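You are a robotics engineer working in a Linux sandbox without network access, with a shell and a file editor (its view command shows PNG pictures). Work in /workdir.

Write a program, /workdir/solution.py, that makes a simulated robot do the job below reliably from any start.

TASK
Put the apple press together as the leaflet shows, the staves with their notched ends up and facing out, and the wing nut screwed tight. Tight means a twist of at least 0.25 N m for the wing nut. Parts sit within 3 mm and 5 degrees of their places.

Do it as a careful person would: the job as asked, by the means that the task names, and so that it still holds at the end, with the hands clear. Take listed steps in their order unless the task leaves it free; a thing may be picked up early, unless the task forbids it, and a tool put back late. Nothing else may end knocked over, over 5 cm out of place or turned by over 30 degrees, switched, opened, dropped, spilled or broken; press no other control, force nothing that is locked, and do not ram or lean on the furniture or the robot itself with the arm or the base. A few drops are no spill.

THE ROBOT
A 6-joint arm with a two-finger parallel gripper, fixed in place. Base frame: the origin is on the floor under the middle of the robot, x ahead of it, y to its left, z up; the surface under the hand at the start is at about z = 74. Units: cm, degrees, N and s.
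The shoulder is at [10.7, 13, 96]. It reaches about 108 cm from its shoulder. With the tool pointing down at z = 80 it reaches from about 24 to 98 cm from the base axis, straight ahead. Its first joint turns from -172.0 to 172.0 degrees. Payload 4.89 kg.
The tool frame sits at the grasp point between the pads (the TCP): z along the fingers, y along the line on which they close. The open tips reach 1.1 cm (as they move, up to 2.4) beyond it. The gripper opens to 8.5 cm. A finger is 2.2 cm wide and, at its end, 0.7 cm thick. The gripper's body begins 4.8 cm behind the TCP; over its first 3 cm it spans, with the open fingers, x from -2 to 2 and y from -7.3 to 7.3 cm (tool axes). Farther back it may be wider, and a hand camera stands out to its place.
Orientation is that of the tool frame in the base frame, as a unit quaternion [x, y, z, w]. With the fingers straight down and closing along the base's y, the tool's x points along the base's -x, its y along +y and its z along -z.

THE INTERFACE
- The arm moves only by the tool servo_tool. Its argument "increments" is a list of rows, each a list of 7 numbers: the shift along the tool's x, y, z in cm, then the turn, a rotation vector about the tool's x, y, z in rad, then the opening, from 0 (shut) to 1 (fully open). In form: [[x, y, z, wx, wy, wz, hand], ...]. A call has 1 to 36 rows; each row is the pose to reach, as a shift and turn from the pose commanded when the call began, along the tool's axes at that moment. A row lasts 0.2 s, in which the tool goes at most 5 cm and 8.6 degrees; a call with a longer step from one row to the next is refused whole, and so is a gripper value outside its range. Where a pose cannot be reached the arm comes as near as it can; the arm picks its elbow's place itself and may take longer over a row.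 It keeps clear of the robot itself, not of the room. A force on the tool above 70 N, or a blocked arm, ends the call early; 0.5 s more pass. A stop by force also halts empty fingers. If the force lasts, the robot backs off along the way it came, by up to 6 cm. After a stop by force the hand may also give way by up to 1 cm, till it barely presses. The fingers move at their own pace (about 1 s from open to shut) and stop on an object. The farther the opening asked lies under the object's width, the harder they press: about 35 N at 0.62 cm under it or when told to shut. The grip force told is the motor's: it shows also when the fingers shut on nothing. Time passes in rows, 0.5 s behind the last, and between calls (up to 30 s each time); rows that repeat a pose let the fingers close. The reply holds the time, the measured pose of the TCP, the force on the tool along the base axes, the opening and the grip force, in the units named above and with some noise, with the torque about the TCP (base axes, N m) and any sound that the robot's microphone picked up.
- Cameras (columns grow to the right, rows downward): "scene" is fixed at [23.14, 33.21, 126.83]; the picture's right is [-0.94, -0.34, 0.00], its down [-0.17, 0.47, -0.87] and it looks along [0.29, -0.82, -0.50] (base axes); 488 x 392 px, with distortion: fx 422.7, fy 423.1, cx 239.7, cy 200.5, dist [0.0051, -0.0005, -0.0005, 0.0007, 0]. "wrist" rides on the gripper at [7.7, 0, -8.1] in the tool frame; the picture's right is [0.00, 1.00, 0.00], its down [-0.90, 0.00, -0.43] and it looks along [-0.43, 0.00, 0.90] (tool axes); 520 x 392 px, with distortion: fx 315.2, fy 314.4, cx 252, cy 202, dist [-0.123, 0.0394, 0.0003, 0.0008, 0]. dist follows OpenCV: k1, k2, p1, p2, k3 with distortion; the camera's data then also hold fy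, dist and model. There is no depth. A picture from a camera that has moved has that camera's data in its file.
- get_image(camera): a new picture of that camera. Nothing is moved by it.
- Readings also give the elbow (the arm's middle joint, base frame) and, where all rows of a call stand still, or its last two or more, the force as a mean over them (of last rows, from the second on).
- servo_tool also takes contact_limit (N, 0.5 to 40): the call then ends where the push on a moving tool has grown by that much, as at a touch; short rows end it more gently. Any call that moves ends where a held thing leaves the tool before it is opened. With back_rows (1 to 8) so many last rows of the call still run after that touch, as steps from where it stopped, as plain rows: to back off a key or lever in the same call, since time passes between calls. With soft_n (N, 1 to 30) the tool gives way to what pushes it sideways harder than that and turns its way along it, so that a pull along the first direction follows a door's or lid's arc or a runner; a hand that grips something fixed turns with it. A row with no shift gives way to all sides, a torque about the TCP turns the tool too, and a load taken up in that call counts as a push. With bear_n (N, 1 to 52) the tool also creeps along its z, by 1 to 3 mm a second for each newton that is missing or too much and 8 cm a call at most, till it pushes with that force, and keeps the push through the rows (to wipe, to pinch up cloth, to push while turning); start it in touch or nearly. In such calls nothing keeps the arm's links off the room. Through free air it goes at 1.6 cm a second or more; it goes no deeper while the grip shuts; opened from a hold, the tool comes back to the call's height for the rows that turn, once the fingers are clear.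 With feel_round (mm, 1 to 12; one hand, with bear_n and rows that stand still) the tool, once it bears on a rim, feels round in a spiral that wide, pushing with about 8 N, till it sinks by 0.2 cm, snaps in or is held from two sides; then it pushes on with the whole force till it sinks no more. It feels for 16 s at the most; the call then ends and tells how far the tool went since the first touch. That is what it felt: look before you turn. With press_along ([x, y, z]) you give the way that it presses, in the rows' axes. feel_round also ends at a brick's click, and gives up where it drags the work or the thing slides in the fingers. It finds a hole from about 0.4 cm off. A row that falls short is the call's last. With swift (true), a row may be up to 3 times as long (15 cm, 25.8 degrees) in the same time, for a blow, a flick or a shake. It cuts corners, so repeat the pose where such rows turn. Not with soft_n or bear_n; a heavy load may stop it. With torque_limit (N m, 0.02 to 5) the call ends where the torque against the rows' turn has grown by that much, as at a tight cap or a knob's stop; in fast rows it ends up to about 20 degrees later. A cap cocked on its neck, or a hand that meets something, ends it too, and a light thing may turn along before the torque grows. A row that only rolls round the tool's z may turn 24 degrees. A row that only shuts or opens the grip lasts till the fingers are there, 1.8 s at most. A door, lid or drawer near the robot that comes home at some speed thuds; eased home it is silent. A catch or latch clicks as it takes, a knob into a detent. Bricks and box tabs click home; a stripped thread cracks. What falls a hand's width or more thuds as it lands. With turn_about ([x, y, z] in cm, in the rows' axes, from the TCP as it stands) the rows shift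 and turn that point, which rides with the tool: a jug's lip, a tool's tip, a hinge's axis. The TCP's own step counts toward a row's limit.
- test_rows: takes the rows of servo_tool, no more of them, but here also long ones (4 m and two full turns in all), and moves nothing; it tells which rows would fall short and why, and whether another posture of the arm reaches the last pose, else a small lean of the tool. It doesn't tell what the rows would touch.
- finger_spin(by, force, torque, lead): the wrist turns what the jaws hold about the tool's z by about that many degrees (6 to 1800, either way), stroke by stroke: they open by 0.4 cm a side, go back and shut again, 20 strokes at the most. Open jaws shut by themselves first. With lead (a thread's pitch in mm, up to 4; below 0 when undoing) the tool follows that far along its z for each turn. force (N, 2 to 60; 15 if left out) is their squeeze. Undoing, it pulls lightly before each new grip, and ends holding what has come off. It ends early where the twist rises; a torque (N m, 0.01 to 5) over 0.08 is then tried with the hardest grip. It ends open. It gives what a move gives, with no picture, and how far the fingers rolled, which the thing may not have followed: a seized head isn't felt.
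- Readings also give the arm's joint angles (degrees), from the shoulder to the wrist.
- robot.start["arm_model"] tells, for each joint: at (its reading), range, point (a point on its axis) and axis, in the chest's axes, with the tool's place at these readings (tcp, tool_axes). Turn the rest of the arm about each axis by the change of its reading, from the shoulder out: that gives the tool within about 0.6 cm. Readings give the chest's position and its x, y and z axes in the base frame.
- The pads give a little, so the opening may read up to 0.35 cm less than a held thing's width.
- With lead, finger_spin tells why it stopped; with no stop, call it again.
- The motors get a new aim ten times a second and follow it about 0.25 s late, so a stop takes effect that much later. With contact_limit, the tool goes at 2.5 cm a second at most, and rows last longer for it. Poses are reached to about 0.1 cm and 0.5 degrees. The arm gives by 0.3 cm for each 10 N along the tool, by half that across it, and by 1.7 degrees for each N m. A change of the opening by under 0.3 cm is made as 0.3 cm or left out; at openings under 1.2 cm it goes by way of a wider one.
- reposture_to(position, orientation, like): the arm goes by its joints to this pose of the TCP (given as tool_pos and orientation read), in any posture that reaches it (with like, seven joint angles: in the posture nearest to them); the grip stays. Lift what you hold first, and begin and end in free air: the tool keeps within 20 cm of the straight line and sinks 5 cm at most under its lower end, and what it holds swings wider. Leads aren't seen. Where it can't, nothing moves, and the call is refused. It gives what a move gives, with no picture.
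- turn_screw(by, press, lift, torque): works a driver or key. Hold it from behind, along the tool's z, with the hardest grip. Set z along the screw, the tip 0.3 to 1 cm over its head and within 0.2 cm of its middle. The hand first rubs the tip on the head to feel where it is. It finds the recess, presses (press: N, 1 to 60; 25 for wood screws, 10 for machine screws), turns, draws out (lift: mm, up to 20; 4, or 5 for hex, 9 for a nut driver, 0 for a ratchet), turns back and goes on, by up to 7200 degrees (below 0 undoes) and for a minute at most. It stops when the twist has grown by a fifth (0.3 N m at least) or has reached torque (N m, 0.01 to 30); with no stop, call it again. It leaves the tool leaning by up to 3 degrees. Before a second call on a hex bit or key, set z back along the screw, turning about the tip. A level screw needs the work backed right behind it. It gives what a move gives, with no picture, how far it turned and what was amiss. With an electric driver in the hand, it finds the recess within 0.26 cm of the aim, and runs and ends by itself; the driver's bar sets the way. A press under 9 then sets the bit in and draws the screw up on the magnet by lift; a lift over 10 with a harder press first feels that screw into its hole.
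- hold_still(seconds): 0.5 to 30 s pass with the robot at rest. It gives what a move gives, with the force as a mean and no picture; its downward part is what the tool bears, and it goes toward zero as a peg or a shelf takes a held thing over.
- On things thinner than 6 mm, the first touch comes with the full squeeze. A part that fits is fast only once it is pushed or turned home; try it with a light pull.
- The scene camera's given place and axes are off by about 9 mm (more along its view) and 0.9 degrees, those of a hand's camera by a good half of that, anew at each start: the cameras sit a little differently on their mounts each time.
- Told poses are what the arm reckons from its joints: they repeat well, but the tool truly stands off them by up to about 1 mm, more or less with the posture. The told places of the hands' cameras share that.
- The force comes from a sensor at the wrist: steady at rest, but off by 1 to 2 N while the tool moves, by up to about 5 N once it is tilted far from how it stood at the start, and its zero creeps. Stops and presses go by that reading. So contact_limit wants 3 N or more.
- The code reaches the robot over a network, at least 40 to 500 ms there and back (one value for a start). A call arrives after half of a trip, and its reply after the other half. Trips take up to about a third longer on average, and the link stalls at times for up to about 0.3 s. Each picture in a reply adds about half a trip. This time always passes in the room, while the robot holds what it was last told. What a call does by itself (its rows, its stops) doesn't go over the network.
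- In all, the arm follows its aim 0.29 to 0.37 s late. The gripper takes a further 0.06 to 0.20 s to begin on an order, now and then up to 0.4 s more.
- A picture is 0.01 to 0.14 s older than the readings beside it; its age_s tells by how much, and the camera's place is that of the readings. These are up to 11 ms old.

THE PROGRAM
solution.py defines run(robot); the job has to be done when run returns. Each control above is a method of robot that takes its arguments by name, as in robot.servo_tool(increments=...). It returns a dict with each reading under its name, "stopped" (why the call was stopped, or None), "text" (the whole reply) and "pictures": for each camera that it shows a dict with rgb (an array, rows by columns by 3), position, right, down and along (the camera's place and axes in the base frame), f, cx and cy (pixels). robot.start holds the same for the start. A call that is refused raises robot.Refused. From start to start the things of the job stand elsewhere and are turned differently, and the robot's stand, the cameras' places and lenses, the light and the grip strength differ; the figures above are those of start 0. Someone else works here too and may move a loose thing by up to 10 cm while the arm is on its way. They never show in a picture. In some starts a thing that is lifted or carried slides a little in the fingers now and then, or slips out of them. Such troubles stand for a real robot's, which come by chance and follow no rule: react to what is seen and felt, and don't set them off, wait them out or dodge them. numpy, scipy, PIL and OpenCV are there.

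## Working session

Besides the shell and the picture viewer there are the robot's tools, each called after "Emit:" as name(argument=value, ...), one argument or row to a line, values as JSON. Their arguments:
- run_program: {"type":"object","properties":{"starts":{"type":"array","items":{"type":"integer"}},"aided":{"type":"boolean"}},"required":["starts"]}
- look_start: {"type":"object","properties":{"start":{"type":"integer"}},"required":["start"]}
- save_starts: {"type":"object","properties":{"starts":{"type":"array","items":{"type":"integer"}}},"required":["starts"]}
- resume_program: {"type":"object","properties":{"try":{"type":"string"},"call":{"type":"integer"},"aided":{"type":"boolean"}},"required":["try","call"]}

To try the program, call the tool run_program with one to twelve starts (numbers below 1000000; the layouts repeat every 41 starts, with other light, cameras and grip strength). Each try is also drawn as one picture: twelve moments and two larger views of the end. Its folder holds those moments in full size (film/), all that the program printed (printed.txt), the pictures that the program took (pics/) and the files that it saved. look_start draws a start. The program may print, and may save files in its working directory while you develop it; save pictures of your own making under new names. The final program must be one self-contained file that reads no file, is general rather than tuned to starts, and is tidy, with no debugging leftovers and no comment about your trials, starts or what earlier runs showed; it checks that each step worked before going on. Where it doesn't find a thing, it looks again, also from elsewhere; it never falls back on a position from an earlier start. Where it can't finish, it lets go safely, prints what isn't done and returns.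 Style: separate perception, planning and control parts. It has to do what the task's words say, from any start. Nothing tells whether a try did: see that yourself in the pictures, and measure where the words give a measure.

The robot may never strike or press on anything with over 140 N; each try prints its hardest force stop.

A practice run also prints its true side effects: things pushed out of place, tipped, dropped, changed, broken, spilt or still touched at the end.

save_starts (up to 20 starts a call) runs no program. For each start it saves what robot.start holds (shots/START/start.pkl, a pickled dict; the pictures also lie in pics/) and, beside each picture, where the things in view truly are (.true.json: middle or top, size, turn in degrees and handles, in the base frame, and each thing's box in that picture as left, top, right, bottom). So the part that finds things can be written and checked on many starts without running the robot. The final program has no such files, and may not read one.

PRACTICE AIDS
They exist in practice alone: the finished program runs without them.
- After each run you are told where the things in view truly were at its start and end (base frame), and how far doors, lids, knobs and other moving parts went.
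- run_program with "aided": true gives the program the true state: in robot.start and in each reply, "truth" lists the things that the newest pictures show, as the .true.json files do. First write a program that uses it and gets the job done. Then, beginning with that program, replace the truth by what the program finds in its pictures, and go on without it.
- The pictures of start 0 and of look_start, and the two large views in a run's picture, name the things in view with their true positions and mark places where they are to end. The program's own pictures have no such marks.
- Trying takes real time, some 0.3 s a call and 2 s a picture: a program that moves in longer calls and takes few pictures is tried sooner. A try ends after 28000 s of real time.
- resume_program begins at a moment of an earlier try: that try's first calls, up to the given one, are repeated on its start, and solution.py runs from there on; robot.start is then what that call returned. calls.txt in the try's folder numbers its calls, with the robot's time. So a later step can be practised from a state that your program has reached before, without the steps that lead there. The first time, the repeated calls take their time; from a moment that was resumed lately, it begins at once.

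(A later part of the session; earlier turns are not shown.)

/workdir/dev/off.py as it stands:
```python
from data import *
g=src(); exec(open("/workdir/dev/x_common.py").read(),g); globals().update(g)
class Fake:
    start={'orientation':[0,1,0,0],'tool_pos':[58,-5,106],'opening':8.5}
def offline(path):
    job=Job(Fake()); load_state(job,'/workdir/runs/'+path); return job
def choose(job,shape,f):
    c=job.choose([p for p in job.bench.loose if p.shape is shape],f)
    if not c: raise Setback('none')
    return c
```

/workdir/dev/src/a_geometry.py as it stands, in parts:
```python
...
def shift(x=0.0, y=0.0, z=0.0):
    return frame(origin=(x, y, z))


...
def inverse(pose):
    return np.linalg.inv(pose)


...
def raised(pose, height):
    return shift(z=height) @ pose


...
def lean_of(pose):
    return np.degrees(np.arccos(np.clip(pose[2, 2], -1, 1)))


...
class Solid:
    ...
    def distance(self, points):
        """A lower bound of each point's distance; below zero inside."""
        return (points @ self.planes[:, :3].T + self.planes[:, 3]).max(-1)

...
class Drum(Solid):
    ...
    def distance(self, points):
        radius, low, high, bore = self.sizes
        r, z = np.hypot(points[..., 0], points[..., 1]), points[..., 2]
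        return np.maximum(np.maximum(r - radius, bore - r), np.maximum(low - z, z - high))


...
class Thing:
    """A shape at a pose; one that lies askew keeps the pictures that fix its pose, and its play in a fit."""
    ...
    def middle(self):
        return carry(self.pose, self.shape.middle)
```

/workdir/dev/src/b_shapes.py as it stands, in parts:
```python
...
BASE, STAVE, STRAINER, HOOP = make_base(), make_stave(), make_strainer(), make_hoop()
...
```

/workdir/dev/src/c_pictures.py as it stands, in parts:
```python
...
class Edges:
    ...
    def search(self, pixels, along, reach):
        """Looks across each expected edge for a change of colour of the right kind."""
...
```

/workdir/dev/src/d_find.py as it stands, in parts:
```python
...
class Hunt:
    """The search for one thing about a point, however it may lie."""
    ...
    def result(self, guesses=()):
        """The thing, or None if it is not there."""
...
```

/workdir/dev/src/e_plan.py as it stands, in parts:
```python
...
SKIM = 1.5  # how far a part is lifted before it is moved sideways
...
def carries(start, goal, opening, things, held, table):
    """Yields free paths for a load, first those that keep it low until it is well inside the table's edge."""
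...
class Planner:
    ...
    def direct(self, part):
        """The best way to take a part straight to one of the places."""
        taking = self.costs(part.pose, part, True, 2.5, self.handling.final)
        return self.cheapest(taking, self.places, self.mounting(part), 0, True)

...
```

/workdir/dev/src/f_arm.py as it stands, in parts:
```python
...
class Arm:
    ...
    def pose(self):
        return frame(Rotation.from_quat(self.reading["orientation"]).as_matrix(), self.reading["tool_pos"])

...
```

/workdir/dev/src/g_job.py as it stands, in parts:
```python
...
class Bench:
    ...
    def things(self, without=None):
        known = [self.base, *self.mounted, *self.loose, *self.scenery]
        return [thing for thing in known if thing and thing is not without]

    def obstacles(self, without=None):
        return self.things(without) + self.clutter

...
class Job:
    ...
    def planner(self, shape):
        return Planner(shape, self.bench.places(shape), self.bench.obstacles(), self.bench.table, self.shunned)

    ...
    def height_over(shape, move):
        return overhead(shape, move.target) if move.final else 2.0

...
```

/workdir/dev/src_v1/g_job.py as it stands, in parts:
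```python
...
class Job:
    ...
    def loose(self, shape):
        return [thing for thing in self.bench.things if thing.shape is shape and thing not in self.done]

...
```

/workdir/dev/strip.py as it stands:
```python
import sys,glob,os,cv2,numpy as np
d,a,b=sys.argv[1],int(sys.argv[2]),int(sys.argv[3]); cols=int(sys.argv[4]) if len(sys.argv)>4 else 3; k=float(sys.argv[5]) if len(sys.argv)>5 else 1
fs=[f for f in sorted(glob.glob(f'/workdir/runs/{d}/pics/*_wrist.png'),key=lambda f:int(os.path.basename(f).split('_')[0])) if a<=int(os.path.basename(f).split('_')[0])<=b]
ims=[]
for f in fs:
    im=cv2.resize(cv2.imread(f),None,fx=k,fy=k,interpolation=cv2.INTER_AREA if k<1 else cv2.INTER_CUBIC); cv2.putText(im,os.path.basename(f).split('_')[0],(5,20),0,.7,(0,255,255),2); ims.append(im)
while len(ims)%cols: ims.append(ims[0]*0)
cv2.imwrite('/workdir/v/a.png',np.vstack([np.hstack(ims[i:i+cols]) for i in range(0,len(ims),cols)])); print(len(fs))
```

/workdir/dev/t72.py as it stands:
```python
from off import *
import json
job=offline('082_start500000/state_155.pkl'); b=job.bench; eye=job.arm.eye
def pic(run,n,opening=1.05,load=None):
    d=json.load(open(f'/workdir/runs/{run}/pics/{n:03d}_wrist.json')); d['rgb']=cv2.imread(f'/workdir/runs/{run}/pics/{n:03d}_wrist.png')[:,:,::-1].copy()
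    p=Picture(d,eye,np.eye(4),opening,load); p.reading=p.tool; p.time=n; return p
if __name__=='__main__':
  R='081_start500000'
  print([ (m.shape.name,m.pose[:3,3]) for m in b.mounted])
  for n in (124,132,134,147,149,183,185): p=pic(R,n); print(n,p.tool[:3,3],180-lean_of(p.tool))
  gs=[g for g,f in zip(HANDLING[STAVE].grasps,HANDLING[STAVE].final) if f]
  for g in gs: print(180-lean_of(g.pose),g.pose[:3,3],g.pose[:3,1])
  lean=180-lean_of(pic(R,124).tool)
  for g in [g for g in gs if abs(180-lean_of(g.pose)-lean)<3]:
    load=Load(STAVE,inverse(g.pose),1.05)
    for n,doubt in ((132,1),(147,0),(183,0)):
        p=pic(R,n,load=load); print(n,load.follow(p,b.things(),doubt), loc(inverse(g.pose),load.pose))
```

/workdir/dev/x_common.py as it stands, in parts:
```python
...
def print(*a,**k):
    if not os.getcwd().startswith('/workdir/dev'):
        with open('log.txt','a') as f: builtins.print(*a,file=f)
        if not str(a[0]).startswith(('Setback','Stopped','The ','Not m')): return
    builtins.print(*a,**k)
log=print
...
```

View /workdir/v/a.png

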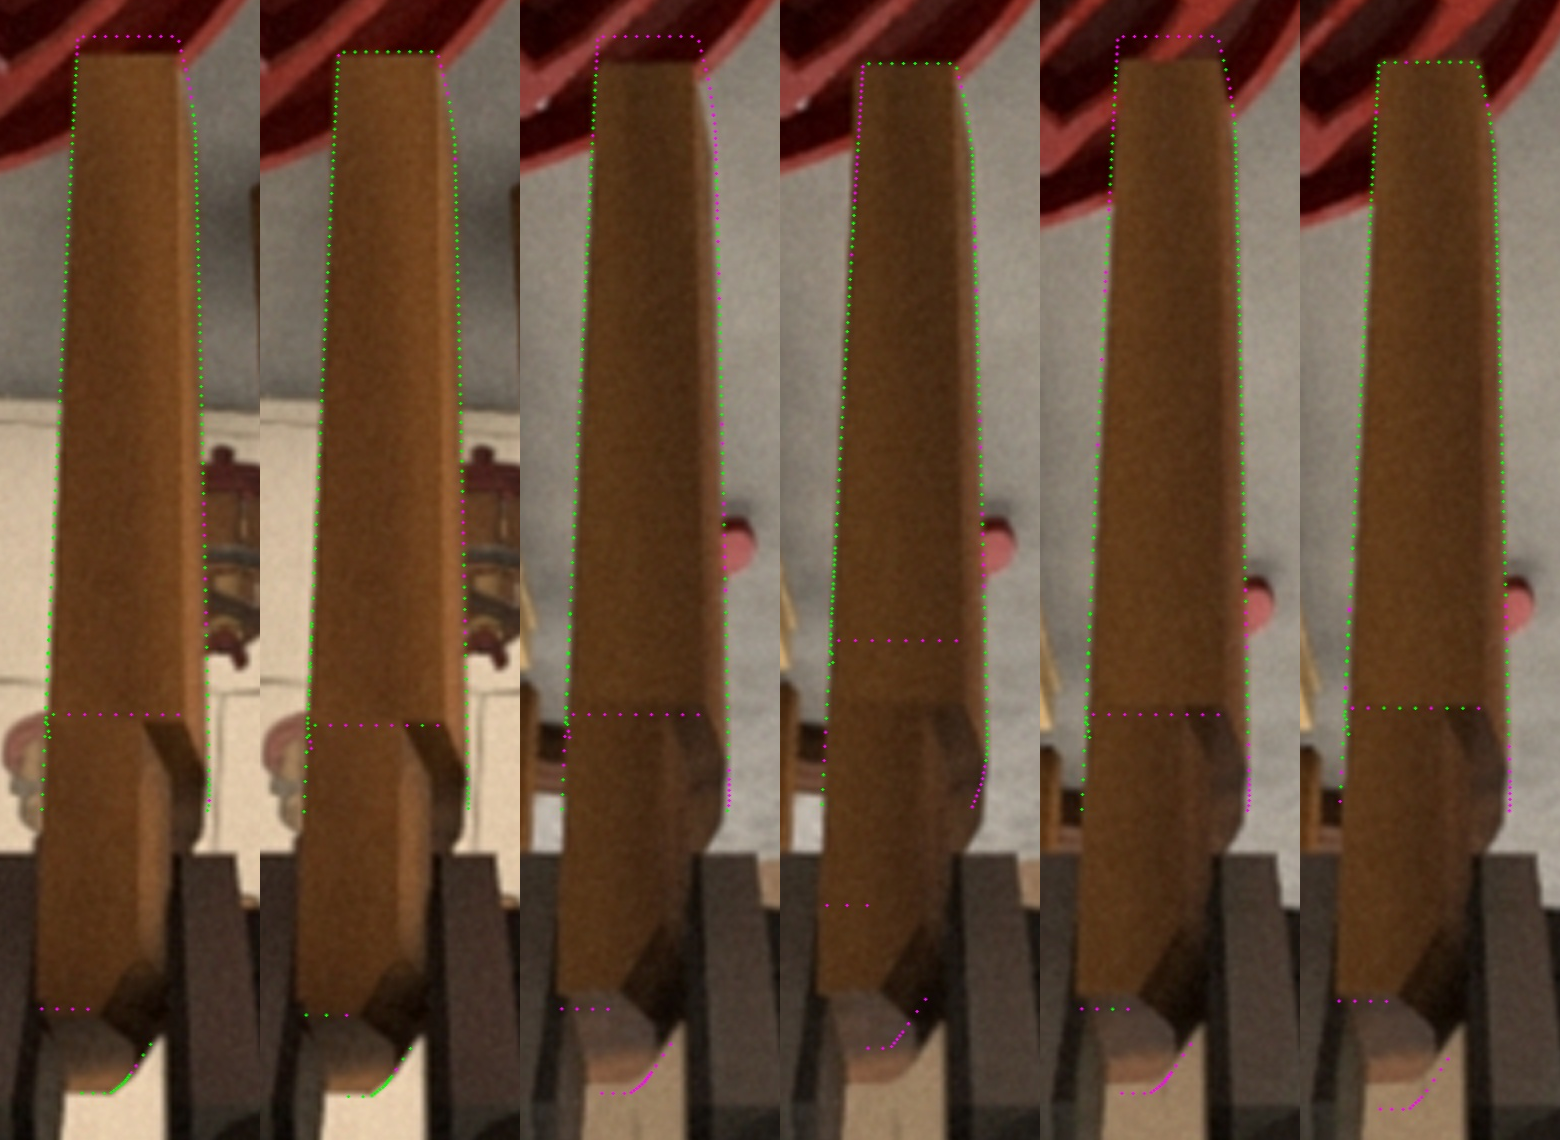

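```bash
cd /workdir; python3 dev/strip.py 081_start500000 225 285 4 0.75; sed -n 197,262p runs/081_start500000/calls.txt | awk '{printf "%s:%s:%s ", $1,$2,substr($4,1,3)}'; for n in $(ls runs/081_start500000/pics | grep json | grep -E "^2[2-8][0-9]_" ); do echo $n $(cut -c1-40 runs/081_start500000/pics/$n); done
```

```text
14
197:349.8:get 198:377.3:tes 199:381.9:ser 200:382.1:get 201:385.4:ser 202:385.6:get 203:388.3:ser 204:390.1:ser 205:391.3:ser 206:391.6:tes 207:396.4:ser 208:398.3:ser 209:398.5:get 210:400.7:ser 211:400.9:get 212:402.3:ser 213:404.2:ser 214:405.9:ser 215:408.1:ser 216:409.8:ser 217:411.6:ser 218:411.8:get 219:415.5:tes 220:418.2:ser 221:418.4:get 222:421.4:ser 223:421.6:get 224:424.6:ser 225:426.6:ser 226:427.8:ser 227:428.2:tes 228:430.0:ser 229:430.2:tes 230:434.7:ser 231:434.9:get 232:435.1:tes 233:440.0:ser 234:441.4:ser 235:441.6:get 236:441.9:tes 237:445.5:ser 238:445.7:get 239:446.0:tes 240:450.8:ser 241:452.5:ser 242:452.6:get 243:461.6:tes 244:464.5:ser 245:464.6:get 246:465.0:tes 247:468.8:ser 248:469.0:get 249:469.3:tes 250:474.1:ser 251:476.8:ser 252:476.9:get 253:477.2:tes 254:482.1:ser 255:486.9:ser 256:488.2:ser 257:488.4:get 258:496.0:tes 259:500.8:ser 260:502.7:ser 261:502.8:get 262:503.1:tes 221_wrist.json {"position": [27.61, -47.88, 101.59], "r
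224_wrist.json {"position": [39.82, -52.32, 103.94], "r
229_wrist.json {"position": [28.36, -28.97, 96.53], "ri
233_wrist.json {"position": [64.64, -23.47, 93.26], "ri
235_wrist.json {"position": [67.41, -25.08, 89.42], "ri
243_wrist.json {"position": [41.1, -47.12, 101.76], "ri
245_wrist.json {"position": [41.09, -47.14, 92.44], "ri
252_wrist.json {"position": [41.35, -41.36, 96.21], "ri
255_wrist.json {"position": [40.37, -21.87, 95.55], "ri
258_wrist.json {"position": [40.93, -24.45, 91.35], "ri
266_wrist.json {"position": [56.14, -42.96, 112.11], "r
270_wrist.json {"position": [27.48, -62.52, 112.1], "ri
274_wrist.json {"position": [44.36, -69.94, 115.47], "r
278_wrist.json {"position": [30.36, -35.78, 105.04], "r
281_wrist.json {"position": [43.15, -13.04, 116.18], "r
284_wrist.json {"position": [17.28, -37.65, 116.1], "ri
289_wrist.json {"position": [59.96, -39.77, 122.59], "r
```

View /workdir/v/a.png

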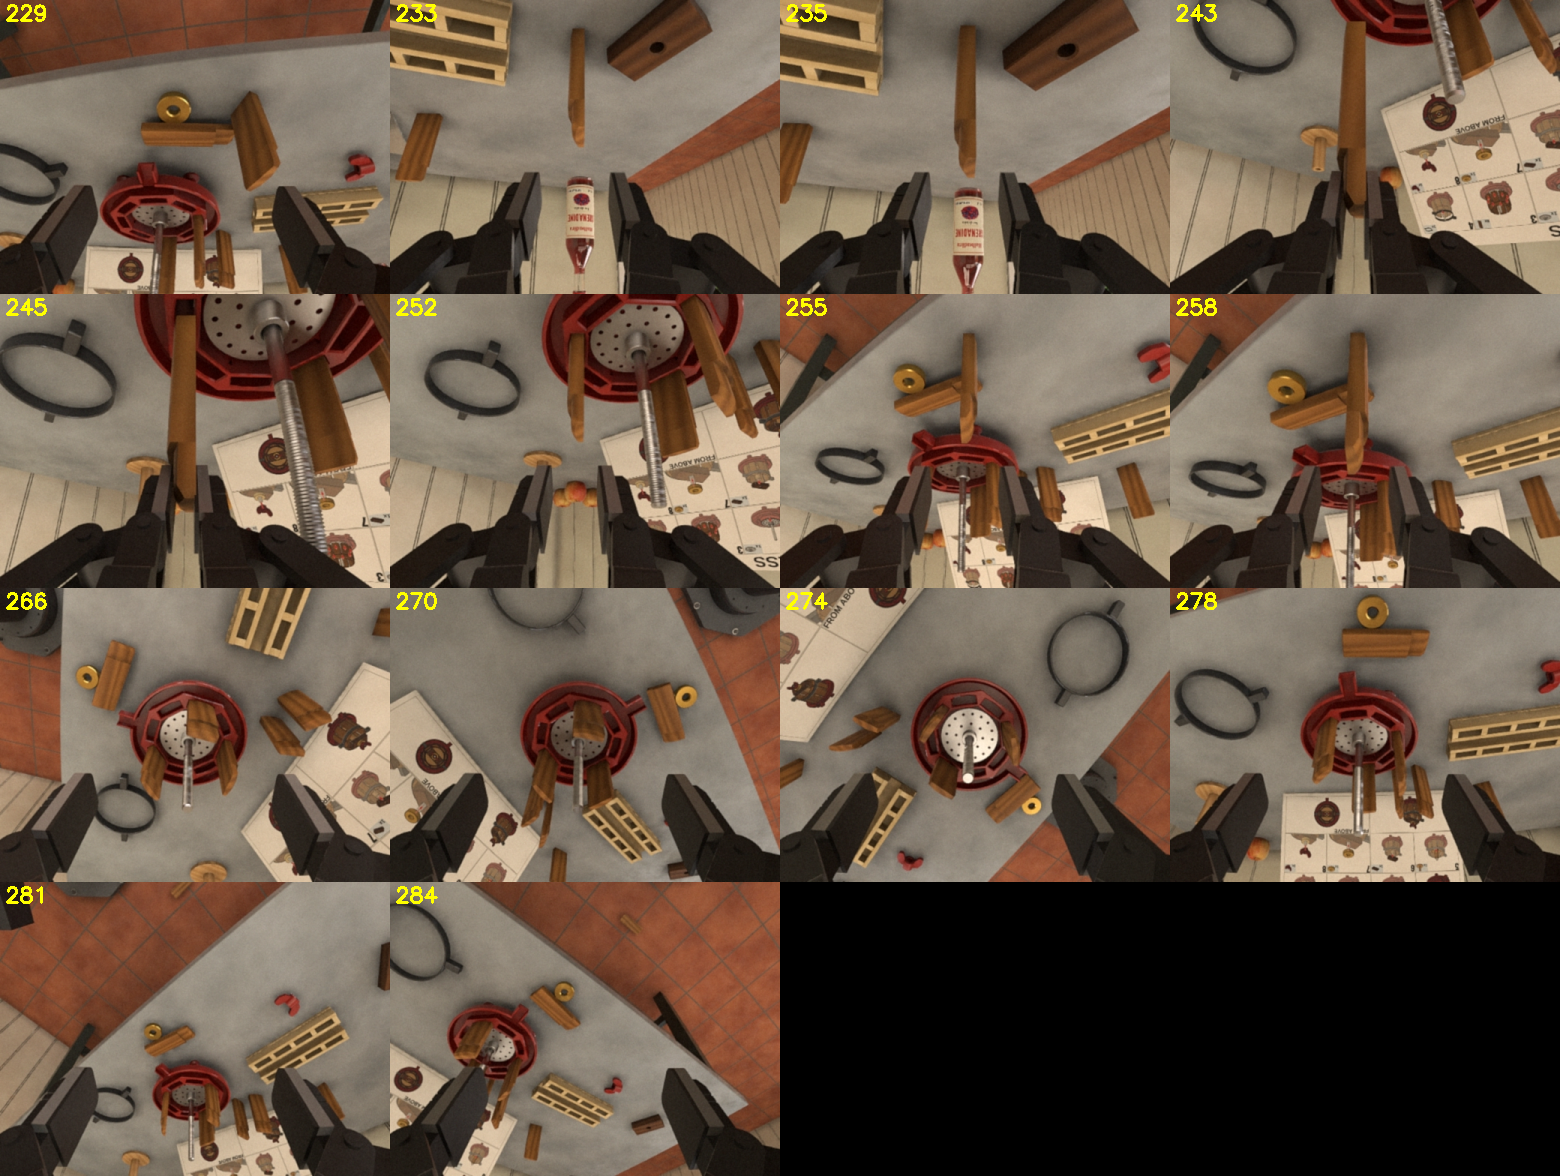

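```bash
cd /workdir; cat > dev/t74.py <<'E'
import glob,re,numpy as np
num=lambda s:np.array([float(x) for x in re.findall(r'-?\d+\.?\d*',s)])
for f in sorted(glob.glob('/workdir/runs/*/log.txt')):
    L=open(f).read().split('\n')
    for i,l in enumerate(L):
        if 'stave slipped' in l and 'SABOTAGE' not in L[i+1] and 'SABOT' not in L[i-1]:
            at=num(L[i+1].split(']')[0]); row=re.search(r'row (\d+)',L[i+1])
            take=[x for x in L[:i] if x.startswith('stave [')]
            if not take: continue
            take=take[-1]; p=num(take.split(']')[0]); lean=take.split('lean')[-1]
            h=[x for x in L[i+2:i+14] if 'hunt stave' in x]
            q=num(h[0].split('[')[1].split(']')[0]) if h else None
            print(f.split('/')[-2][:15].ljust(15),'z0',p[2],'lean',lean,'tcp z %.1f'%at[2],'moved %.1f'%np.hypot(*(at-p)[:2]),'row',row and row.group(1),'->', None if q is None else 'dist %.1f z %.1f'%(np.hypot(*(q-at)[:2]),q[2]))
E
python3 dev/t74.py; cat dev/t70.py | head -40
```

```text
044_start52     z0 79.5 lean  40 tcp z 88.0 moved 0.8 row 3 -> dist 0.8 z 79.5
044_start52     z0 79.5 lean  40 tcp z 88.2 moved 0.7 row 1 -> dist 0.4 z 79.5
047_start67     z0 79.5 lean  40 tcp z 87.9 moved 0.7 row 3 -> dist 1.5 z 79.5
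047_start67     z0 79.5 lean  40 tcp z 102.4 moved 0.8 row 5 -> dist 6.4 z 76.3
047_start76     z0 79.5 lean  24 tcp z 88.1 moved 0.6 row 3 -> dist 0.6 z 79.5
047_start80     z0 79.5 lean  32 tcp z 92.6 moved 8.9 row 18 -> dist 7.9 z 74.7
047_start80     z0 79.5 lean  32 tcp z 88.0 moved 0.6 row 3 -> dist 0.7 z 79.5
047_start80     z0 74.58 lean  45 tcp z 83.8 moved 1.8 row None -> dist 8.9 z 74.7
047_start84     z0 79.5 lean  24 tcp z 106.7 moved 3.0 row 9 -> dist 6.0 z 74.7
047_start84     z0 74.7 lean  45 tcp z 83.0 moved 2.2 row 5 -> dist 3.0 z 74.7
052_start80     z0 79.5 lean  24 tcp z 99.9 moved 0.4 row 4 -> dist 3.7 z 74.7
052_start84     z0 79.5 lean  40 tcp z 97.2 moved 12.4 row 8 -> dist 5.2 z 74.7
062_start3      z0 79.5 lean  40 tcp z 88.0 moved 0.8 row 3 -> dist 1.1 z 79.5
062_start30     z0 79.5 lean  40 tcp z 97.7 moved 17.1 row 15 -> dist 13.6 z 75.9
062_start492027 z0 79.5 lean  24 tcp z 107.2 moved 8.7 row 8 -> dist 15.0 z 74.7
062_start492027 z0 79.5 lean  24 tcp z 102.7 moved 0.5 row 4 -> dist 8.3 z 74.7
062_start492027 z0 74.7 lean  45 tcp z 90.2 moved 1.1 row 7 -> dist 6.2 z 74.7
066_start26     z0 79.5 lean  32 tcp z 88.1 moved 0.7 row 3 -> dist 0.9 z 79.5
066_start26     z0 74.7 lean  45 tcp z 79.1 moved 2.3 row None -> dist 2.0 z 74.7
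066_start26     z0 79.5 lean  24 tcp z 89.0 moved 0.4 row 1 -> dist 0.6 z 79.5
066_start8      z0 79.5 lean  24 tcp z 88.1 moved 0.5 row 3 -> dist 0.6 z 79.5
069_start86     z0 79.5 lean  24 tcp z 96.5 moved 24.4 row 11 -> dist 14.1 z 74.7
077_start57     z0 79.5 lean  40 tcp z 89.4 moved 9.1 row 12 -> None
077_start67     z0 79.5 lean  24 tcp z 89.5 moved 2.4 row 6 -> dist 8.8 z 74.7
080_start16439  z0 79.5 lean  40 tcp z 108.9 moved 6.0 row 13 -> dist 6.0 z 75.7
080_start16439  z0 75.73 lean  35 tcp z 84.5 moved 4.0 row 7 -> dist 1.9 z 74.7
080_start46     z0 79.5 lean  32 tcp z 101.9 moved 1.2 row 5 -> dist 12.6 z 74.7
080_start492027 z0 79.5 lean  24 tcp z 102.0 moved 0.9 row 5 -> dist 0.8 z 79.5
080_start50     z0 79.5 lean  40 tcp z 94.0 moved 4.9 row 6 -> dist 9.1 z 74.7
080_start697030 z0 79.5 lean  40 tcp z 87.0 moved 9.5 row 11 -> dist 5.4 z 74.7
080_start697030 z0 79.5 lean  40 tcp z 93.8 moved 11.4 row 12 -> dist 6.8 z 74.7
080_start697030 z0 79.5 lean  24 tcp z 101.9 moved 0.8 row 5 -> dist 11.7 z 74.7
082_start500000 z0 79.5 lean  40 tcp z 92.0 moved 2.1 row 4 -> dist 2.0 z 79.5
"""edge risk of the carries: t70.py [layouts]"""
exec(open('t25.py').read().split('def sim')[0])
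def poff(shape,d,h):
    s={STAVE:np.minimum(1.0+0.55*h,3.3+0.04*h),NUT:np.minimum(2+0.3*h,4.5)}.get(shape,1+0.03*h)
    return 1/(1+np.exp(d/s))
def carry_path(job,part,move):
    b=job.bench; held=Thing(part.shape,inverse(move.hold)); tool=part.pose@move.hold; things=b.obstacles(part)
    goal=raised(move.target,job.height_over(part.shape,move))@move.hold
    if 'lift_off' in g:
        first=lift_off(tool,goal,move.grasp.width,things,held,b.table)
    else: first=straight(tool,raised(tool,g.get('SKIM',2.5)),1.0)
    rest=next(carries(first[-1],goal,move.grasp.width,things,held,b.table),None)
    if rest is None: print('NO ROUTE'); rest=goal[None]
    P=np.concatenate([tool[None],first,rest]); P=np.concatenate([straight(a,c,1.0) for a,c in zip(P,P[1:])])
    return P@held.pose
def sim(arg):
    s,path=arg
    job=offline(path); b=job.bench; out=[]; t0=time.time(); R=[]
    for shape in STEPS:
        job.shunned=[]
        for attempt in range(5):
            with contextlib.redirect_stdout(io.StringIO()) as f: part,move=choose(job,shape,attempt<3)
            P=carry_path(job,part,move); m=np.array([carry(p,part.shape.middle) for p in P])
            h=np.array([carry(p,part.shape.corners)[:,2].min() for p in P])-TABLE; d=-b.table.distance(m)
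            w=np.r_[1,np.linalg.norm(np.diff(m,axis=0),axis=1)].clip(0.3); way=np.cumsum(w); w=w*np.exp(-way/40)
            r=100*(poff(part.shape,d,h)*w).sum()/w.sum(); R.append((part.shape.name,r,len(P)))
            if r>1.5: out.append('%s%s d%.0f:%.1f'%(part.shape.name[:3],'' if move.final else 'H',d[0],r))
            part.pose=move.target
            if move.final: b.loose.remove(part); b.mounted.append(part); break
    print(s,'sum %.1f'%sum(r[1] for r in R),' '.join(out),'%.0fs'%(time.time()-t0),flush=True)
    return R
if __name__=='__main__':
    from multiprocessing import Pool
    S=first_states(); L=[int(a) for a in sys.argv[1:]] or sorted(S)
    R=sum(Pool(2).map(sim,[(s,S[s]) for s in L],1),[])
    print({n:(round(sum(r[1] for r in R if r[0]==n)/len(L),2),round(np.mean([r[2] for r in R if r[0]==n]))) for n in {r[0] for r in R}})
```

```bash
cd /workdir; cat > dev/t75.py <<'E'
import glob,re,numpy as np,pickle
num=lambda s:np.array([float(x) for x in re.findall(r'-?\d+\.?\d*',s)])
out=[]
for f in sorted(glob.glob('/workdir/runs/*/log.txt')):
    if int(f.split('/')[-2][:3])<44: continue
    L=open(f).read().split('\n'); cur=None; seq=[]
    def flush():
        if cur and cur.startswith('stave') and 'True' in cur and seq: out.append((f.split('/')[-2],cur,list(seq)))
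    for l in L:
        if re.match(r'^(stave|strainer|hoop|follower|block|collar|wing nut) \[',l): flush(); cur=l; seq=[]
        elif l.startswith('  held') or l.startswith('   seat') or l.startswith('Setback'): seq.append(l.strip())
    flush()
print(len(out))
for r,c,s in out:
    seats=[x for x in s if x.startswith('seat')]; held=[x for x in s if x.startswith('held')]
    if not seats or not held: continue
    if len(seats)>1 or abs(num(seats[0])[1])>0.25 or np.abs(num(held[0])[3:]).max()>0.05:
        print(r[:14],c.split()[-1],' | '.join(('H%.2f/%.2f/%.2f y%.2f z%.2f a%.1f'%tuple(num(x)[[0,1,2,4,5,6]]) if x[0]=='h' else 's%.2f'%num(x)[1] if x[0]=='s' else x[9:40]) for x in s))
E
python3 dev/t75.py
```

```text
576
044_start52 40 H0.46/0.35/0.66 y-1.31 z-0.14 a-6.5 | s0.10
044_start52 40 H0.64/0.89/0.72 y-0.00 z-0.27 a0.0 | s0.02
044_start52 24 H0.51/0.69/0.63 y-0.00 z-0.20 a0.0 | s0.04
044_start52 24 H0.48/0.58/0.49 y0.00 z-0.17 a0.0 | s0.02
044_start53 40 H0.64/0.54/0.72 y0.40 z-0.10 a0.4 | s0.01
044_start55 24 H0.59/0.44/0.56 y0.00 z0.00 a0.0 | s1.43 | H0.68/0.50/0.72 y0.21 z-0.09 a0.1 | s-0.10
044_start57 40 H0.57/0.65/0.71 y-0.62 z-0.13 a-2.3 | s0.02
044_start57 24 H0.54/0.54/0.42 y0.00 z-0.12 a0.0 | s-0.08
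044_start57 24 H0.48/0.68/0.58 y-0.00 z-0.40 a0.0 | s-0.02
044_start60 24 H0.79/0.54/0.64 y0.00 z0.00 a0.0 | s0.46
044_start61 40 H0.52/0.34/0.71 y-0.16 z0.13 a-0.3 | s0.07
047_start57 40 H0.26/0.57/0.68 y0.64 z-0.26 a2.7 | s-0.04
047_start57 24 H0.54/0.68/0.60 y0.00 z-0.40 a0.0 | s0.03
047_start57 24 H0.44/0.34/0.29 y0.00 z0.00 a0.0 | s1.56 | H0.44/0.49/0.51 y-0.05 z-0.10 a0.8 | s-0.04
047_start71 40 H0.70/0.75/0.68 y-0.00 z-0.08 a0.0 | s-0.05
047_start76 40 H0.80/0.82/0.72 y0.00 z-0.19 a0.0 | s0.03
047_start76 40 H0.61/0.53/0.52 y0.00 z0.00 a0.0 | s1.47 | H0.67/0.54/0.66 y0.00 z0.00 a0.0 | s-0.00
047_start76 24 H0.52/0.57/0.48 y-0.00 z-0.54 a0.0 | s-0.09
047_start76 24 H0.37/0.72/0.62 y0.00 z-0.51 a0.0 | s-0.07
047_start80 40 H0.32/0.38/0.64 y0.87 z0.41 a1.4 | s2.13 | H0.80/0.82/0.84 y-0.02 z0.01 a-0.6 | s2.18 | s2.18 | s2.17 | s2.19 | s2.17 | H0.83/0.57/0.82 y0.00 z0.00 a0.0 | s2.17 | s1.91 | s2.19 | s2.19 | s2.18 | s2.17 | s2.18 | s2.17 | s2.20 | the stave would not go into its | H0.60/0.58/0.48 y0.00 z0.00 a0.0
047_start80 40 H0.39/0.44/0.48 y-0.26 z0.33 a1.2 | s0.40
047_start80 40 H0.41/0.40/0.67 y0.78 z0.39 a0.3 | s2.16 | H0.83/0.78/0.84 y0.00 z0.02 a-0.3 | s2.20 | s2.22 | s2.21 | s2.20 | s2.19 | H0.82/0.60/0.83 y0.02 z0.01 a-0.0 | s2.20 | s2.20 | s2.21 | s2.21 | s2.22 | s2.18 | s2.21 | s2.22 | s2.23 | the stave would not go into its | H0.47/0.38/0.70 y-0.56 z-0.08 a-3.1
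047_start80 40 H0.37/0.42/0.69 y-0.69 z0.39 a-0.9 | s2.12 | H0.86/0.73/0.87 y0.01 z0.01 a0.9 | s2.19 | s2.19 | s2.18 | s2.20 | s2.21 | H0.81/0.69/0.81 y0.00 z-0.00 a0.1 | s2.18 | s2.20 | s2.17 | s2.19 | s2.18 | s2.19 | s2.15 | s2.19 | s2.19 | the stave would not go into its | H0.71/0.55/0.62 y0.00 z0.00 a0.0
047_start80 40 H0.35/0.56/0.50 y-0.00 z-0.23 a0.0 | s-0.25
047_start80 40 H0.41/0.44/0.70 y-0.71 z0.37 a-1.0 | s2.13 | H0.87/0.72/0.87 y0.00 z0.00 a0.0 | s2.12 | s2.14 | s2.12 | s2.15 | s2.17 | H0.86/0.71/0.86 y0.00 z0.00 a0.0 | s2.10 | s2.14 | s2.12 | s2.16 | s2.14 | s2.14 | s2.17 | s2.17 | s2.19 | the stave would not go into its | H0.66/0.61/0.56 y0.00 z0.00 a0.0
047_start80 40 H0.37/0.52/0.66 y-0.73 z0.39 a-1.1 | s2.16 | H0.82/0.66/0.83 y-0.01 z0.01 a0.1 | s2.16 | s2.16 | s2.16 | s2.19 | s2.16 | H0.85/0.69/0.85 y0.03 z-0.00 a0.8 | s2.19 | s2.17 | s2.17 | s2.21 | s2.16 | s2.19 | s2.19 | s2.17 | s2.19 | the stave would not go into its | H0.63/0.56/0.61 y0.00 z0.00 a0.0
047_start80 40 H0.44/0.51/0.46 y-0.00 z-0.24 a0.0 | s-0.26
047_start80 32 H0.51/0.51/0.57 y0.58 z0.39 a0.7 | s2.16 | H0.70/0.70/0.75 y0.04 z0.07 a-0.5 | s2.22 | s2.20 | s2.21 | s2.23 | s2.22 | H0.75/0.65/0.75 y0.04 z0.02 a0.1 | s2.25 | s2.23 | s2.30 | s2.25 | s2.28 | s2.27 | s2.27 | s2.26 | s2.29 | the stave would not go into its | the stave slipped out of the fi
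047_start80 24 H0.55/0.58/0.68 y0.52 z0.42 a0.8 | s2.20 | H0.83/0.78/0.87 y0.05 z0.10 a-0.4 | s2.31 | s2.31 | s2.33 | s2.29 | s2.29 | H0.84/0.80/0.84 y0.01 z0.03 a-0.2 | s2.34 | s2.09 | s2.37 | s2.20 | s2.33 | s2.34 | s2.27 | s2.17 | s2.03 | the stave would not go into its | H0.75/0.80/0.73 y0.00 z-0.20 a0.0
047_start80 24 H0.39/0.40/0.48 y0.52 z0.37 a1.1 | s2.15 | H0.58/0.52/0.63 y0.09 z0.16 a-0.6 | s2.33 | s2.30 | s2.31 | s2.29 | s2.32 | H0.64/0.60/0.65 y-0.09 z0.03 a-0.7 | s2.32 | s2.06 | s2.36 | s0.57
047_start80 32 H0.38/0.29/0.55 y2.02 z0.63 a8.5 | s2.17 | H0.74/0.59/0.76 y-0.08 z-0.01 a-1.1 | s2.17 | s2.18 | s2.19 | s2.17 | s2.20 | H0.78/0.67/0.78 y0.03 z0.01 a0.1 | s2.18 | s2.18 | s2.23 | s2.21 | s2.24 | s2.07 | s2.24 | s2.21 | s2.22 | the stave would not go into its | H0.90/0.65/0.76 y0.00 z0.00 a0.0
047_start80 24 H0.53/0.60/0.67 y0.57 z0.40 a1.0 | s2.15 | H0.83/0.74/0.88 y0.07 z0.14 a-0.5 | s0.52
047_start80 24 H0.39/0.27/0.62 y1.80 z0.63 a7.5 | s2.22 | H0.73/0.71/0.74 y-0.00 z0.02 a-0.2 | s2.25 | s2.23 | s2.28 | s2.22 | s2.26 | H0.74/0.63/0.74 y0.00 z0.00 a0.0 | s2.24 | s2.07 | s2.30 | s2.16 | s2.27 | s2.13 | s2.25 | s2.28 | s2.29 | the stave would not go into its | H0.27/0.31/0.60 y-0.86 z-0.35 a-3.8
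047_start80 24 H0.38/0.48/0.52 y0.59 z0.40 a0.7 | s0.37
047_start84 24 H0.49/0.65/0.55 y0.00 z-0.41 a0.0 | s1.79 | H0.70/0.52/0.75 y-0.44 z-0.06 a-1.1 | s-0.02
052_start57 32 H0.49/0.68/0.66 y-0.00 z-0.49 a0.0 | s-0.02
052_start57 24 H0.51/0.62/0.61 y0.00 z-0.54 a-0.0 | s-0.02
052_start65 24 H0.44/0.34/0.30 y0.00 z0.00 a0.0 | s1.57 | H0.43/0.33/0.42 y0.00 z0.00 a0.0 | s0.01
052_start65 24 H0.58/0.35/0.47 y-0.00 z0.00 a-0.0 | s1.54 | H0.46/0.34/0.48 y0.18 z0.01 a0.4 | s1.60 | s0.03
052_start67 24 H0.66/0.69/0.60 y-0.00 z-0.09 a0.0 | s-0.09
052_start67 24 H0.40/0.48/0.56 y-0.69 z-0.24 a-3.3 | s-0.07
052_start76 40 H0.57/0.81/0.73 y0.00 z-0.46 a-0.0 | s0.04
052_start76 40 H0.51/0.38/0.70 y-0.21 z0.14 a-0.3 | s0.02
052_start76 32 H0.73/0.46/0.59 y0.00 z0.00 a0.0 | s1.53 | H0.69/0.52/0.72 y-0.10 z0.00 a-0.5 | s0.04
052_start76 32 H0.48/0.47/0.38 y-0.00 z0.00 a-0.0 | s0.29
052_start76 24 H0.38/0.25/0.39 y-0.22 z-0.01 a-0.3 | s-0.01
062_start3 40 H0.56/0.74/0.65 y-0.00 z-0.26 a0.0 | s0.04
062_start3 24 H0.56/0.42/0.60 y0.22 z-0.06 a0.2 | s-0.05
062_start30 40 H0.47/0.89/0.79 y0.00 z-0.51 a0.0 | s-0.01
062_start49202 40 H0.47/0.50/0.45 y0.00 z-0.45 a0.0 | s0.06
062_start9 40 H0.34/0.32/0.48 y-0.22 z0.13 a-1.0 | s0.15
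064_start9 24 H0.54/0.41/0.58 y0.22 z-0.06 a0.0 | s-0.03
066_start19 40 H0.65/0.50/0.51 y-0.00 z-0.00 a-0.0 | s0.33
066_start19 24 H0.46/0.61/0.58 y0.00 z-0.40 a0.0 | s0.06
066_start2 40 H0.63/0.53/0.50 y0.00 z-0.00 a0.0 | s1.77 | H0.63/0.57/0.64 y0.03 z-0.08 a-0.4 | s1.71 | s-0.06
066_start2 32 H0.66/0.50/0.57 y-0.00 z0.00 a-0.0 | s1.54 | H0.67/0.52/0.69 y-0.09 z-0.03 a-0.1 | s1.73 | s1.74 | s1.44 | s1.56 | s1.64 | H0.65/0.55/0.65 y-0.00 z0.00 a0.0 | s1.53 | s1.74 | s-0.05
066_start2 24 H0.53/0.47/0.42 y0.00 z-0.00 a0.0 | s1.55 | H0.52/0.54/0.54 y-0.00 z-0.10 a0.0 | s1.45 | s-0.12
066_start8 40 H0.61/0.66/0.76 y-0.62 z-0.18 a-3.2 | s-0.02
069_start82 32 H0.57/0.47/0.50 y0.00 z0.00 a0.0 | s0.30
069_start82 24 H0.68/0.70/0.58 y-0.00 z-0.08 a0.0 | s-0.06
069_start94 32 H0.48/0.53/0.63 y0.55 z-0.19 a3.0 | s-0.05
069_start94 24 H0.48/0.53/0.51 y0.00 z-0.18 a0.0 | s1.60 | H0.60/0.36/0.65 y-0.62 z-0.02 a-3.2 | s1.48 | s1.71 | s1.44 | s-0.09
069_start94 24 H0.39/0.60/0.52 y0.00 z-0.42 a-0.0 | s0.02
069_start97 40 H0.72/0.50/0.78 y-0.27 z0.03 a-0.1 | s0.09
069_start97 32 H0.64/0.46/0.65 y-0.28 z-0.00 a0.0 | s0.02
069_start97 24 H0.57/0.42/0.59 y-0.21 z-0.03 a0.1 | s0.01
077_start3003 40 H0.47/0.67/0.63 y-0.00 z-0.82 a-0.0 | s0.02
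077_start3003 24 H0.56/0.67/0.58 y-0.00 z-0.54 a-0.0 | s-0.07
077_start57 40 H0.43/0.82/0.74 y-0.00 z-0.48 a0.0 | s-0.01
077_start57 40 H0.60/0.81/0.73 y-0.00 z-0.20 a0.0 | s0.02
077_start67 40 H0.37/0.50/0.31 y-0.00 z-0.81 a0.0 | s0.03
077_start67 40 H0.59/0.91/0.77 y-0.00 z-0.26 a-0.0 | s0.03
077_start67 40 H0.48/0.57/0.50 y0.00 z-0.56 a-0.0 | s-0.03
077_start8 24 H0.45/0.56/0.53 y-0.00 z-0.23 a0.0 | s1.73 | H0.59/0.48/0.57 y0.00 z0.00 a0.0 | s1.73 | s1.79 | s1.58 | s1.76 | s1.74 | H0.62/0.50/0.69 y0.41 z-0.06 a1.7 | s-0.05
077_start8 24 H0.72/0.48/0.61 y-0.00 z0.00 a-0.0 | s0.29
077_start80 24 H0.49/0.54/0.48 y-0.00 z-0.21 a0.0 | s0.06
077_start80 24 H0.49/0.62/0.52 y0.00 z-0.23 a-0.0 | s-0.00
077_start8008 24 H0.49/0.63/0.53 y0.00 z-0.50 a0.0 | s-0.08
077_start84 24 H0.41/0.65/0.61 y0.00 z-0.28 a-0.0 | s0.03
077_start84 24 H0.42/0.66/0.55 y-0.00 z-0.57 a-0.0 | s-0.09
080_start16439 40 H0.50/0.38/0.71 y-0.09 z0.16 a0.2 | s0.08
080_start16439 24 H0.48/0.36/0.33 y0.00 z0.00 a0.0 | s0.37
080_start20501 40 H0.61/0.63/0.76 y0.47 z-0.41 a2.3 | s1.57 | H0.86/0.71/0.86 y0.05 z0.00 a0.3 | s1.59 | s1.60 | s1.82 | s1.56 | s1.82 | H0.87/0.87/0.89 y0.01 z-0.00 a-0.0 | s0.02
080_start46 32 H0.51/0.75/0.75 y-0.30 z-0.52 a-1.1 | s0.04
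080_start46 24 H0.48/0.68/0.62 y0.00 z-0.19 a0.0 | s0.06
080_start49202 40 H0.36/0.47/0.50 y-0.56 z-0.23 a-2.8 | s1.53 | H0.72/0.53/0.71 y0.00 z0.00 a0.0 | s-0.05
080_start49202 24 H0.68/0.68/0.56 y0.00 z0.00 a0.0 | s0.54
080_start50 40 H0.46/0.83/0.75 y0.00 z-0.39 a0.0 | s-0.01
080_start50 40 H0.66/0.85/0.76 y0.00 z-0.23 a-0.0 | s0.00
080_start67 24 H0.44/0.68/0.60 y-0.00 z-0.55 a0.0 | s-0.05
080_start67 24 H0.69/0.70/0.60 y0.00 z-0.10 a-0.0 | s-0.10
080_start69703 40 H0.47/0.69/0.60 y-0.00 z-0.37 a0.0 | s0.03
080_start69703 40 H0.55/0.66/0.69 y0.55 z-0.45 a2.4 | s-0.00
080_start69703 40 H0.31/0.49/0.70 y-0.89 z-0.27 a-4.4 | s-0.03
080_start69703 24 H0.48/0.64/0.58 y-0.00 z-0.53 a0.0 | s-0.04
080_start9001 24 H0.65/0.62/0.53 y-0.00 z0.00 a-0.0 | s0.26
082_start50000 40 H0.45/0.35/0.44 y-0.00 z0.00 a0.0 | s0.53
```

```bash
cd /workdir/dev; cat > t76.py <<'E'
from t72 import *
R='081_start500000'
job=offline('082_start500000/state_181.pkl'); b=job.bench
part=min([p for p in b.loose if p.shape is STAVE],key=lambda p:np.linalg.norm(p.middle[:2]-[43.6,-37.9]))
print('edge',b.table.distance(part.middle),'press',b.table.distance(b.base.middle))
other=min([p for p in b.loose if p.shape is STAVE],key=lambda p:np.linalg.norm(p.middle[:2]-[81,-58.6]))
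P=[pic(R,n,8.5) for n in (266,270,274,278)]
b.loose.remove(part); b.loose.remove(other)
lying=Hunt(STAVE,P,b.things(),np.array([40,-45,75.]),b.clutter).result([]); print(lying.middle)
b.loose+=[part]
tool=pic(R,258).tool@shift(z=5); print(tool[:3,3],180-lean_of(tool))
for extra in ([lying],[]):
    b.loose+=extra
    mv=job.planner(STAVE).direct(part); t=part.pose@mv.hold; print(t[:3,3],180-lean_of(t),mv.target[:3,3])
    held=Thing(STAVE,inverse(mv.hold)); goal=raised(mv.target,job.height_over(STAVE,mv))@mv.hold
    path=next(carries(raised(t,SKIM),goal,1.05,b.obstacles(part),held,b.table))
    for p in path[:14]@held.pose: print('  ',p[:3,3],'%.1f'%b.table.distance(p[:3,3]))
    if extra: b.loose.remove(lying)
E
python3 t76.py | grep -v hunt
```

```text
edge -7.846060010429198 press -24.104064204755097
[ 40.83 -45.12  75.18]
[ 43.44 -37.79  84.65] 32.16465378261594
[ 43.28 -37.36  85.53] 31.999077801780516 [ 52.43 -59.71  77.  ]
   [ 43.57 -37.96  75.5 ] -7.8
   [ 43.57 -37.96  75.5 ] -7.8
   [ 44.69 -37.66  75.5 ] -8.4
   [ 45.8  -37.36  75.5 ] -9.0
   [ 46.92 -37.06  75.5 ] -9.5
   [ 48.03 -36.76  75.5 ] -10.1
   [ 49.14 -36.46  75.5 ] -10.6
   [ 50.26 -36.17  75.5 ] -11.2
   [ 51.37 -35.87  75.5 ] -11.7
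   [ 52.49 -35.57  75.5 ] -12.3
   [ 53.6  -35.27  75.5 ] -12.8
   [ 54.72 -34.97  75.5 ] -13.4
   [ 55.83 -34.67  75.5 ] -13.9
   [ 56.95 -34.37  75.5 ] -14.5
[ 43.28 -37.36  85.53] 31.999077801780516 [ 52.43 -59.71  77.  ]
   [ 43.57 -37.96  75.5 ] -7.8
   [ 43.57 -37.96  75.5 ] -7.8
   [ 44.42 -38.81  75.5 ] -9.0
   [ 45.27 -39.65  75.5 ] -10.2
   [ 46.12 -40.5   75.5 ] -11.4
   [ 46.97 -41.35  75.5 ] -12.6
   [ 47.81 -42.2   75.5 ] -13.8
   [ 48.66 -43.05  75.5 ] -15.0
   [ 49.51 -43.9   75.5 ] -16.2
   [ 50.36 -44.75  75.5 ] -17.4
   [ 51.21 -45.59  75.5 ] -18.6
   [ 52.06 -46.44  75.5 ] -19.8
   [ 52.91 -47.29  75.5 ] -21.0
   [ 53.75 -48.14  75.5 ] -22.2
```

```bash
cd /workdir; cat > dev/t77.py <<'E'
import glob,re,numpy as np,collections
num=lambda s:np.array([float(x) for x in re.findall(r'-?\d+\.?\d*(?:e-?\d+)?',s)])
D=collections.defaultdict(list)
for f in sorted(glob.glob('/workdir/runs/*/log.txt')):
    if int(f.split('/')[-2][:3])<52: continue
    cur=None
    for l in open(f):
        m=re.match(r'^(stave|strainer|hoop|follower|block|collar|wing nut) \[',l)
        if m: cur=m.group(1)
        elif l.startswith('  held') and cur: v=num(l); D[cur].append((v[5],np.linalg.norm(v[6:9]))); cur=None
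for k,v in D.items():
    v=np.array(v); print(k,len(v),'dz',np.percentile(v[:,0],[0,5,25,50]).round(2),'swing',np.percentile(v[:,1],[50,75,90,97,100]).round(1))
E
python3 dev/t77.py; grep -n "SKIM\|loaded_clearances\|passable(" dev/src/*.py | cut -c1-170; sed -n 1,40p dev/t25.py | cut -c1-200
```

```text
strainer 45 dz [-0.53 -0.06  0.    0.  ] swing [ 0.   0.   0.   3.  13.6]
stave 402 dz [-1.56 -0.45  0.    0.  ] swing [ 0.   0.   0.   2.4 15.1]
hoop 58 dz [-0.55 -0.47  0.    0.  ] swing [0.  0.  0.  1.1 4.2]
follower 40 dz [-0.24  0.    0.    0.  ] swing [0.  0.  0.  3.1 5.8]
block 41 dz [-0.49 -0.1   0.    0.  ] swing [0.  0.  0.  1.  1.4]
collar 38 dz [-0.36  0.    0.    0.  ] swing [0.  0.  0.  0.  8.6]
wing nut 95 dz [-0.35 -0.12  0.    0.  ] swing [0.  0.  0.  0.5 3.8]
dev/src/e_plan.py:14:SKIM = 1.5  # how far a part is lifted before it is moved sideways
dev/src/e_plan.py:334:def loaded_clearances(poses, opening, things, held):
dev/src/e_plan.py:342:def passable(path, opening, things, held, margin):
dev/src/e_plan.py:345:    joints, rooms = loaded_clearances(path, opening, things, held)
dev/src/e_plan.py:376:            if passable(np.concatenate([start[None], *legs]), opening, things, held, margin):
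dev/src/e_plan.py:404:    joints, rooms = loaded_clearances(poses, WIDEST, things, held)
dev/src/e_plan.py:449:        joints, rooms = loaded_clearances(poses, opening, things, held)
dev/src/e_plan.py:450:        free = (rooms > np.minimum(SKIM - 0.2, rooms[:, :1] - 0.2 + 0.2 * lengths.ravel())).all(0)
dev/src/e_plan.py:461:    if len(inward) > 1 and passable(inward, opening, things, held, SKIM - 0.5):
dev/src/g_job.py:260:            start = raised(part.pose, SKIM) @ move.hold
dev/src/g_job.py:342:        arm.glide(raised(arm.aim, SKIM), 1.0)
"""planner sim from the first state of each run: t25.py [noise] [layouts]"""
import sys,time,glob,re,io,contextlib
exec(open('off.py').read())
def first_states():
    S={}
    for d in sorted(glob.glob('/workdir/runs/0[2-9]*_start*')):
        if int(d.split('/')[-1][:3])<23: continue
        st=sorted(glob.glob(d+'/state_*.pkl'),key=lambda f:int(re.findall(r'\d+',f)[-1]))
        if st and not pickle.load(open(st[0],'rb'))['mounted']: S.setdefault(int(d.split('start')[1])%41,st[0][len('/workdir/runs/'):])
    return S
def sim(arg):
    s,path,noise,seed=arg
    job=offline(path); b=job.bench; out=[]; t0=time.time(); rng=np.random.default_rng([s,seed])
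    for shape in STEPS:
        job.shunned=[]; moved=False
        for attempt in range(5):
            try:
                with contextlib.redirect_stdout(io.StringIO()) as f: part,move=choose(job,shape,attempt<3)
            except Setback: out.append('INF(%s %s)'%(shape.name,[p.middle[:2].round() for p in b.loose if p.shape is shape])); break
            if noise and not moved and rng.random()<0.3:
                moved=True
                for _ in range(30):
                    a=rng.random()*6.28; P=shift(*noise*np.array([np.cos(a),np.sin(a),0]))@spun(part.pose,part.shape,rng.normal()*20)
                    if shape_cloud(part.shape).distance(P[None],b.obstacles(part))[0]>1.5 and b.table.distance(P[:3,3])<-part.shape.radius: part.pose=P; out.append('~'); break
                continue
            out.append('%s%s%.0f'%('CUT' if 'cut off' in f.getvalue() else '','' if move.final else 'H'+part.shape.name[:2],move.cost))
            part.pose=move.target
            if move.final: b.loose.remove(part); b.mounted.append(part); break
        else: out.append('LOOP'); break
        if out[-1].startswith('INF'): break
    print(s,' '.join(out),'%.0fs'%(time.time()-t0),flush=True)
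if __name__=='__main__':
    from multiprocessing import Pool
    S=first_states(); L=[int(a) for a in sys.argv[3:]] or sorted(S)
    Pool(2).map(sim,[(s,S[s],float(sys.argv[1]),int(sys.argv[2])) for s in L],1)
```

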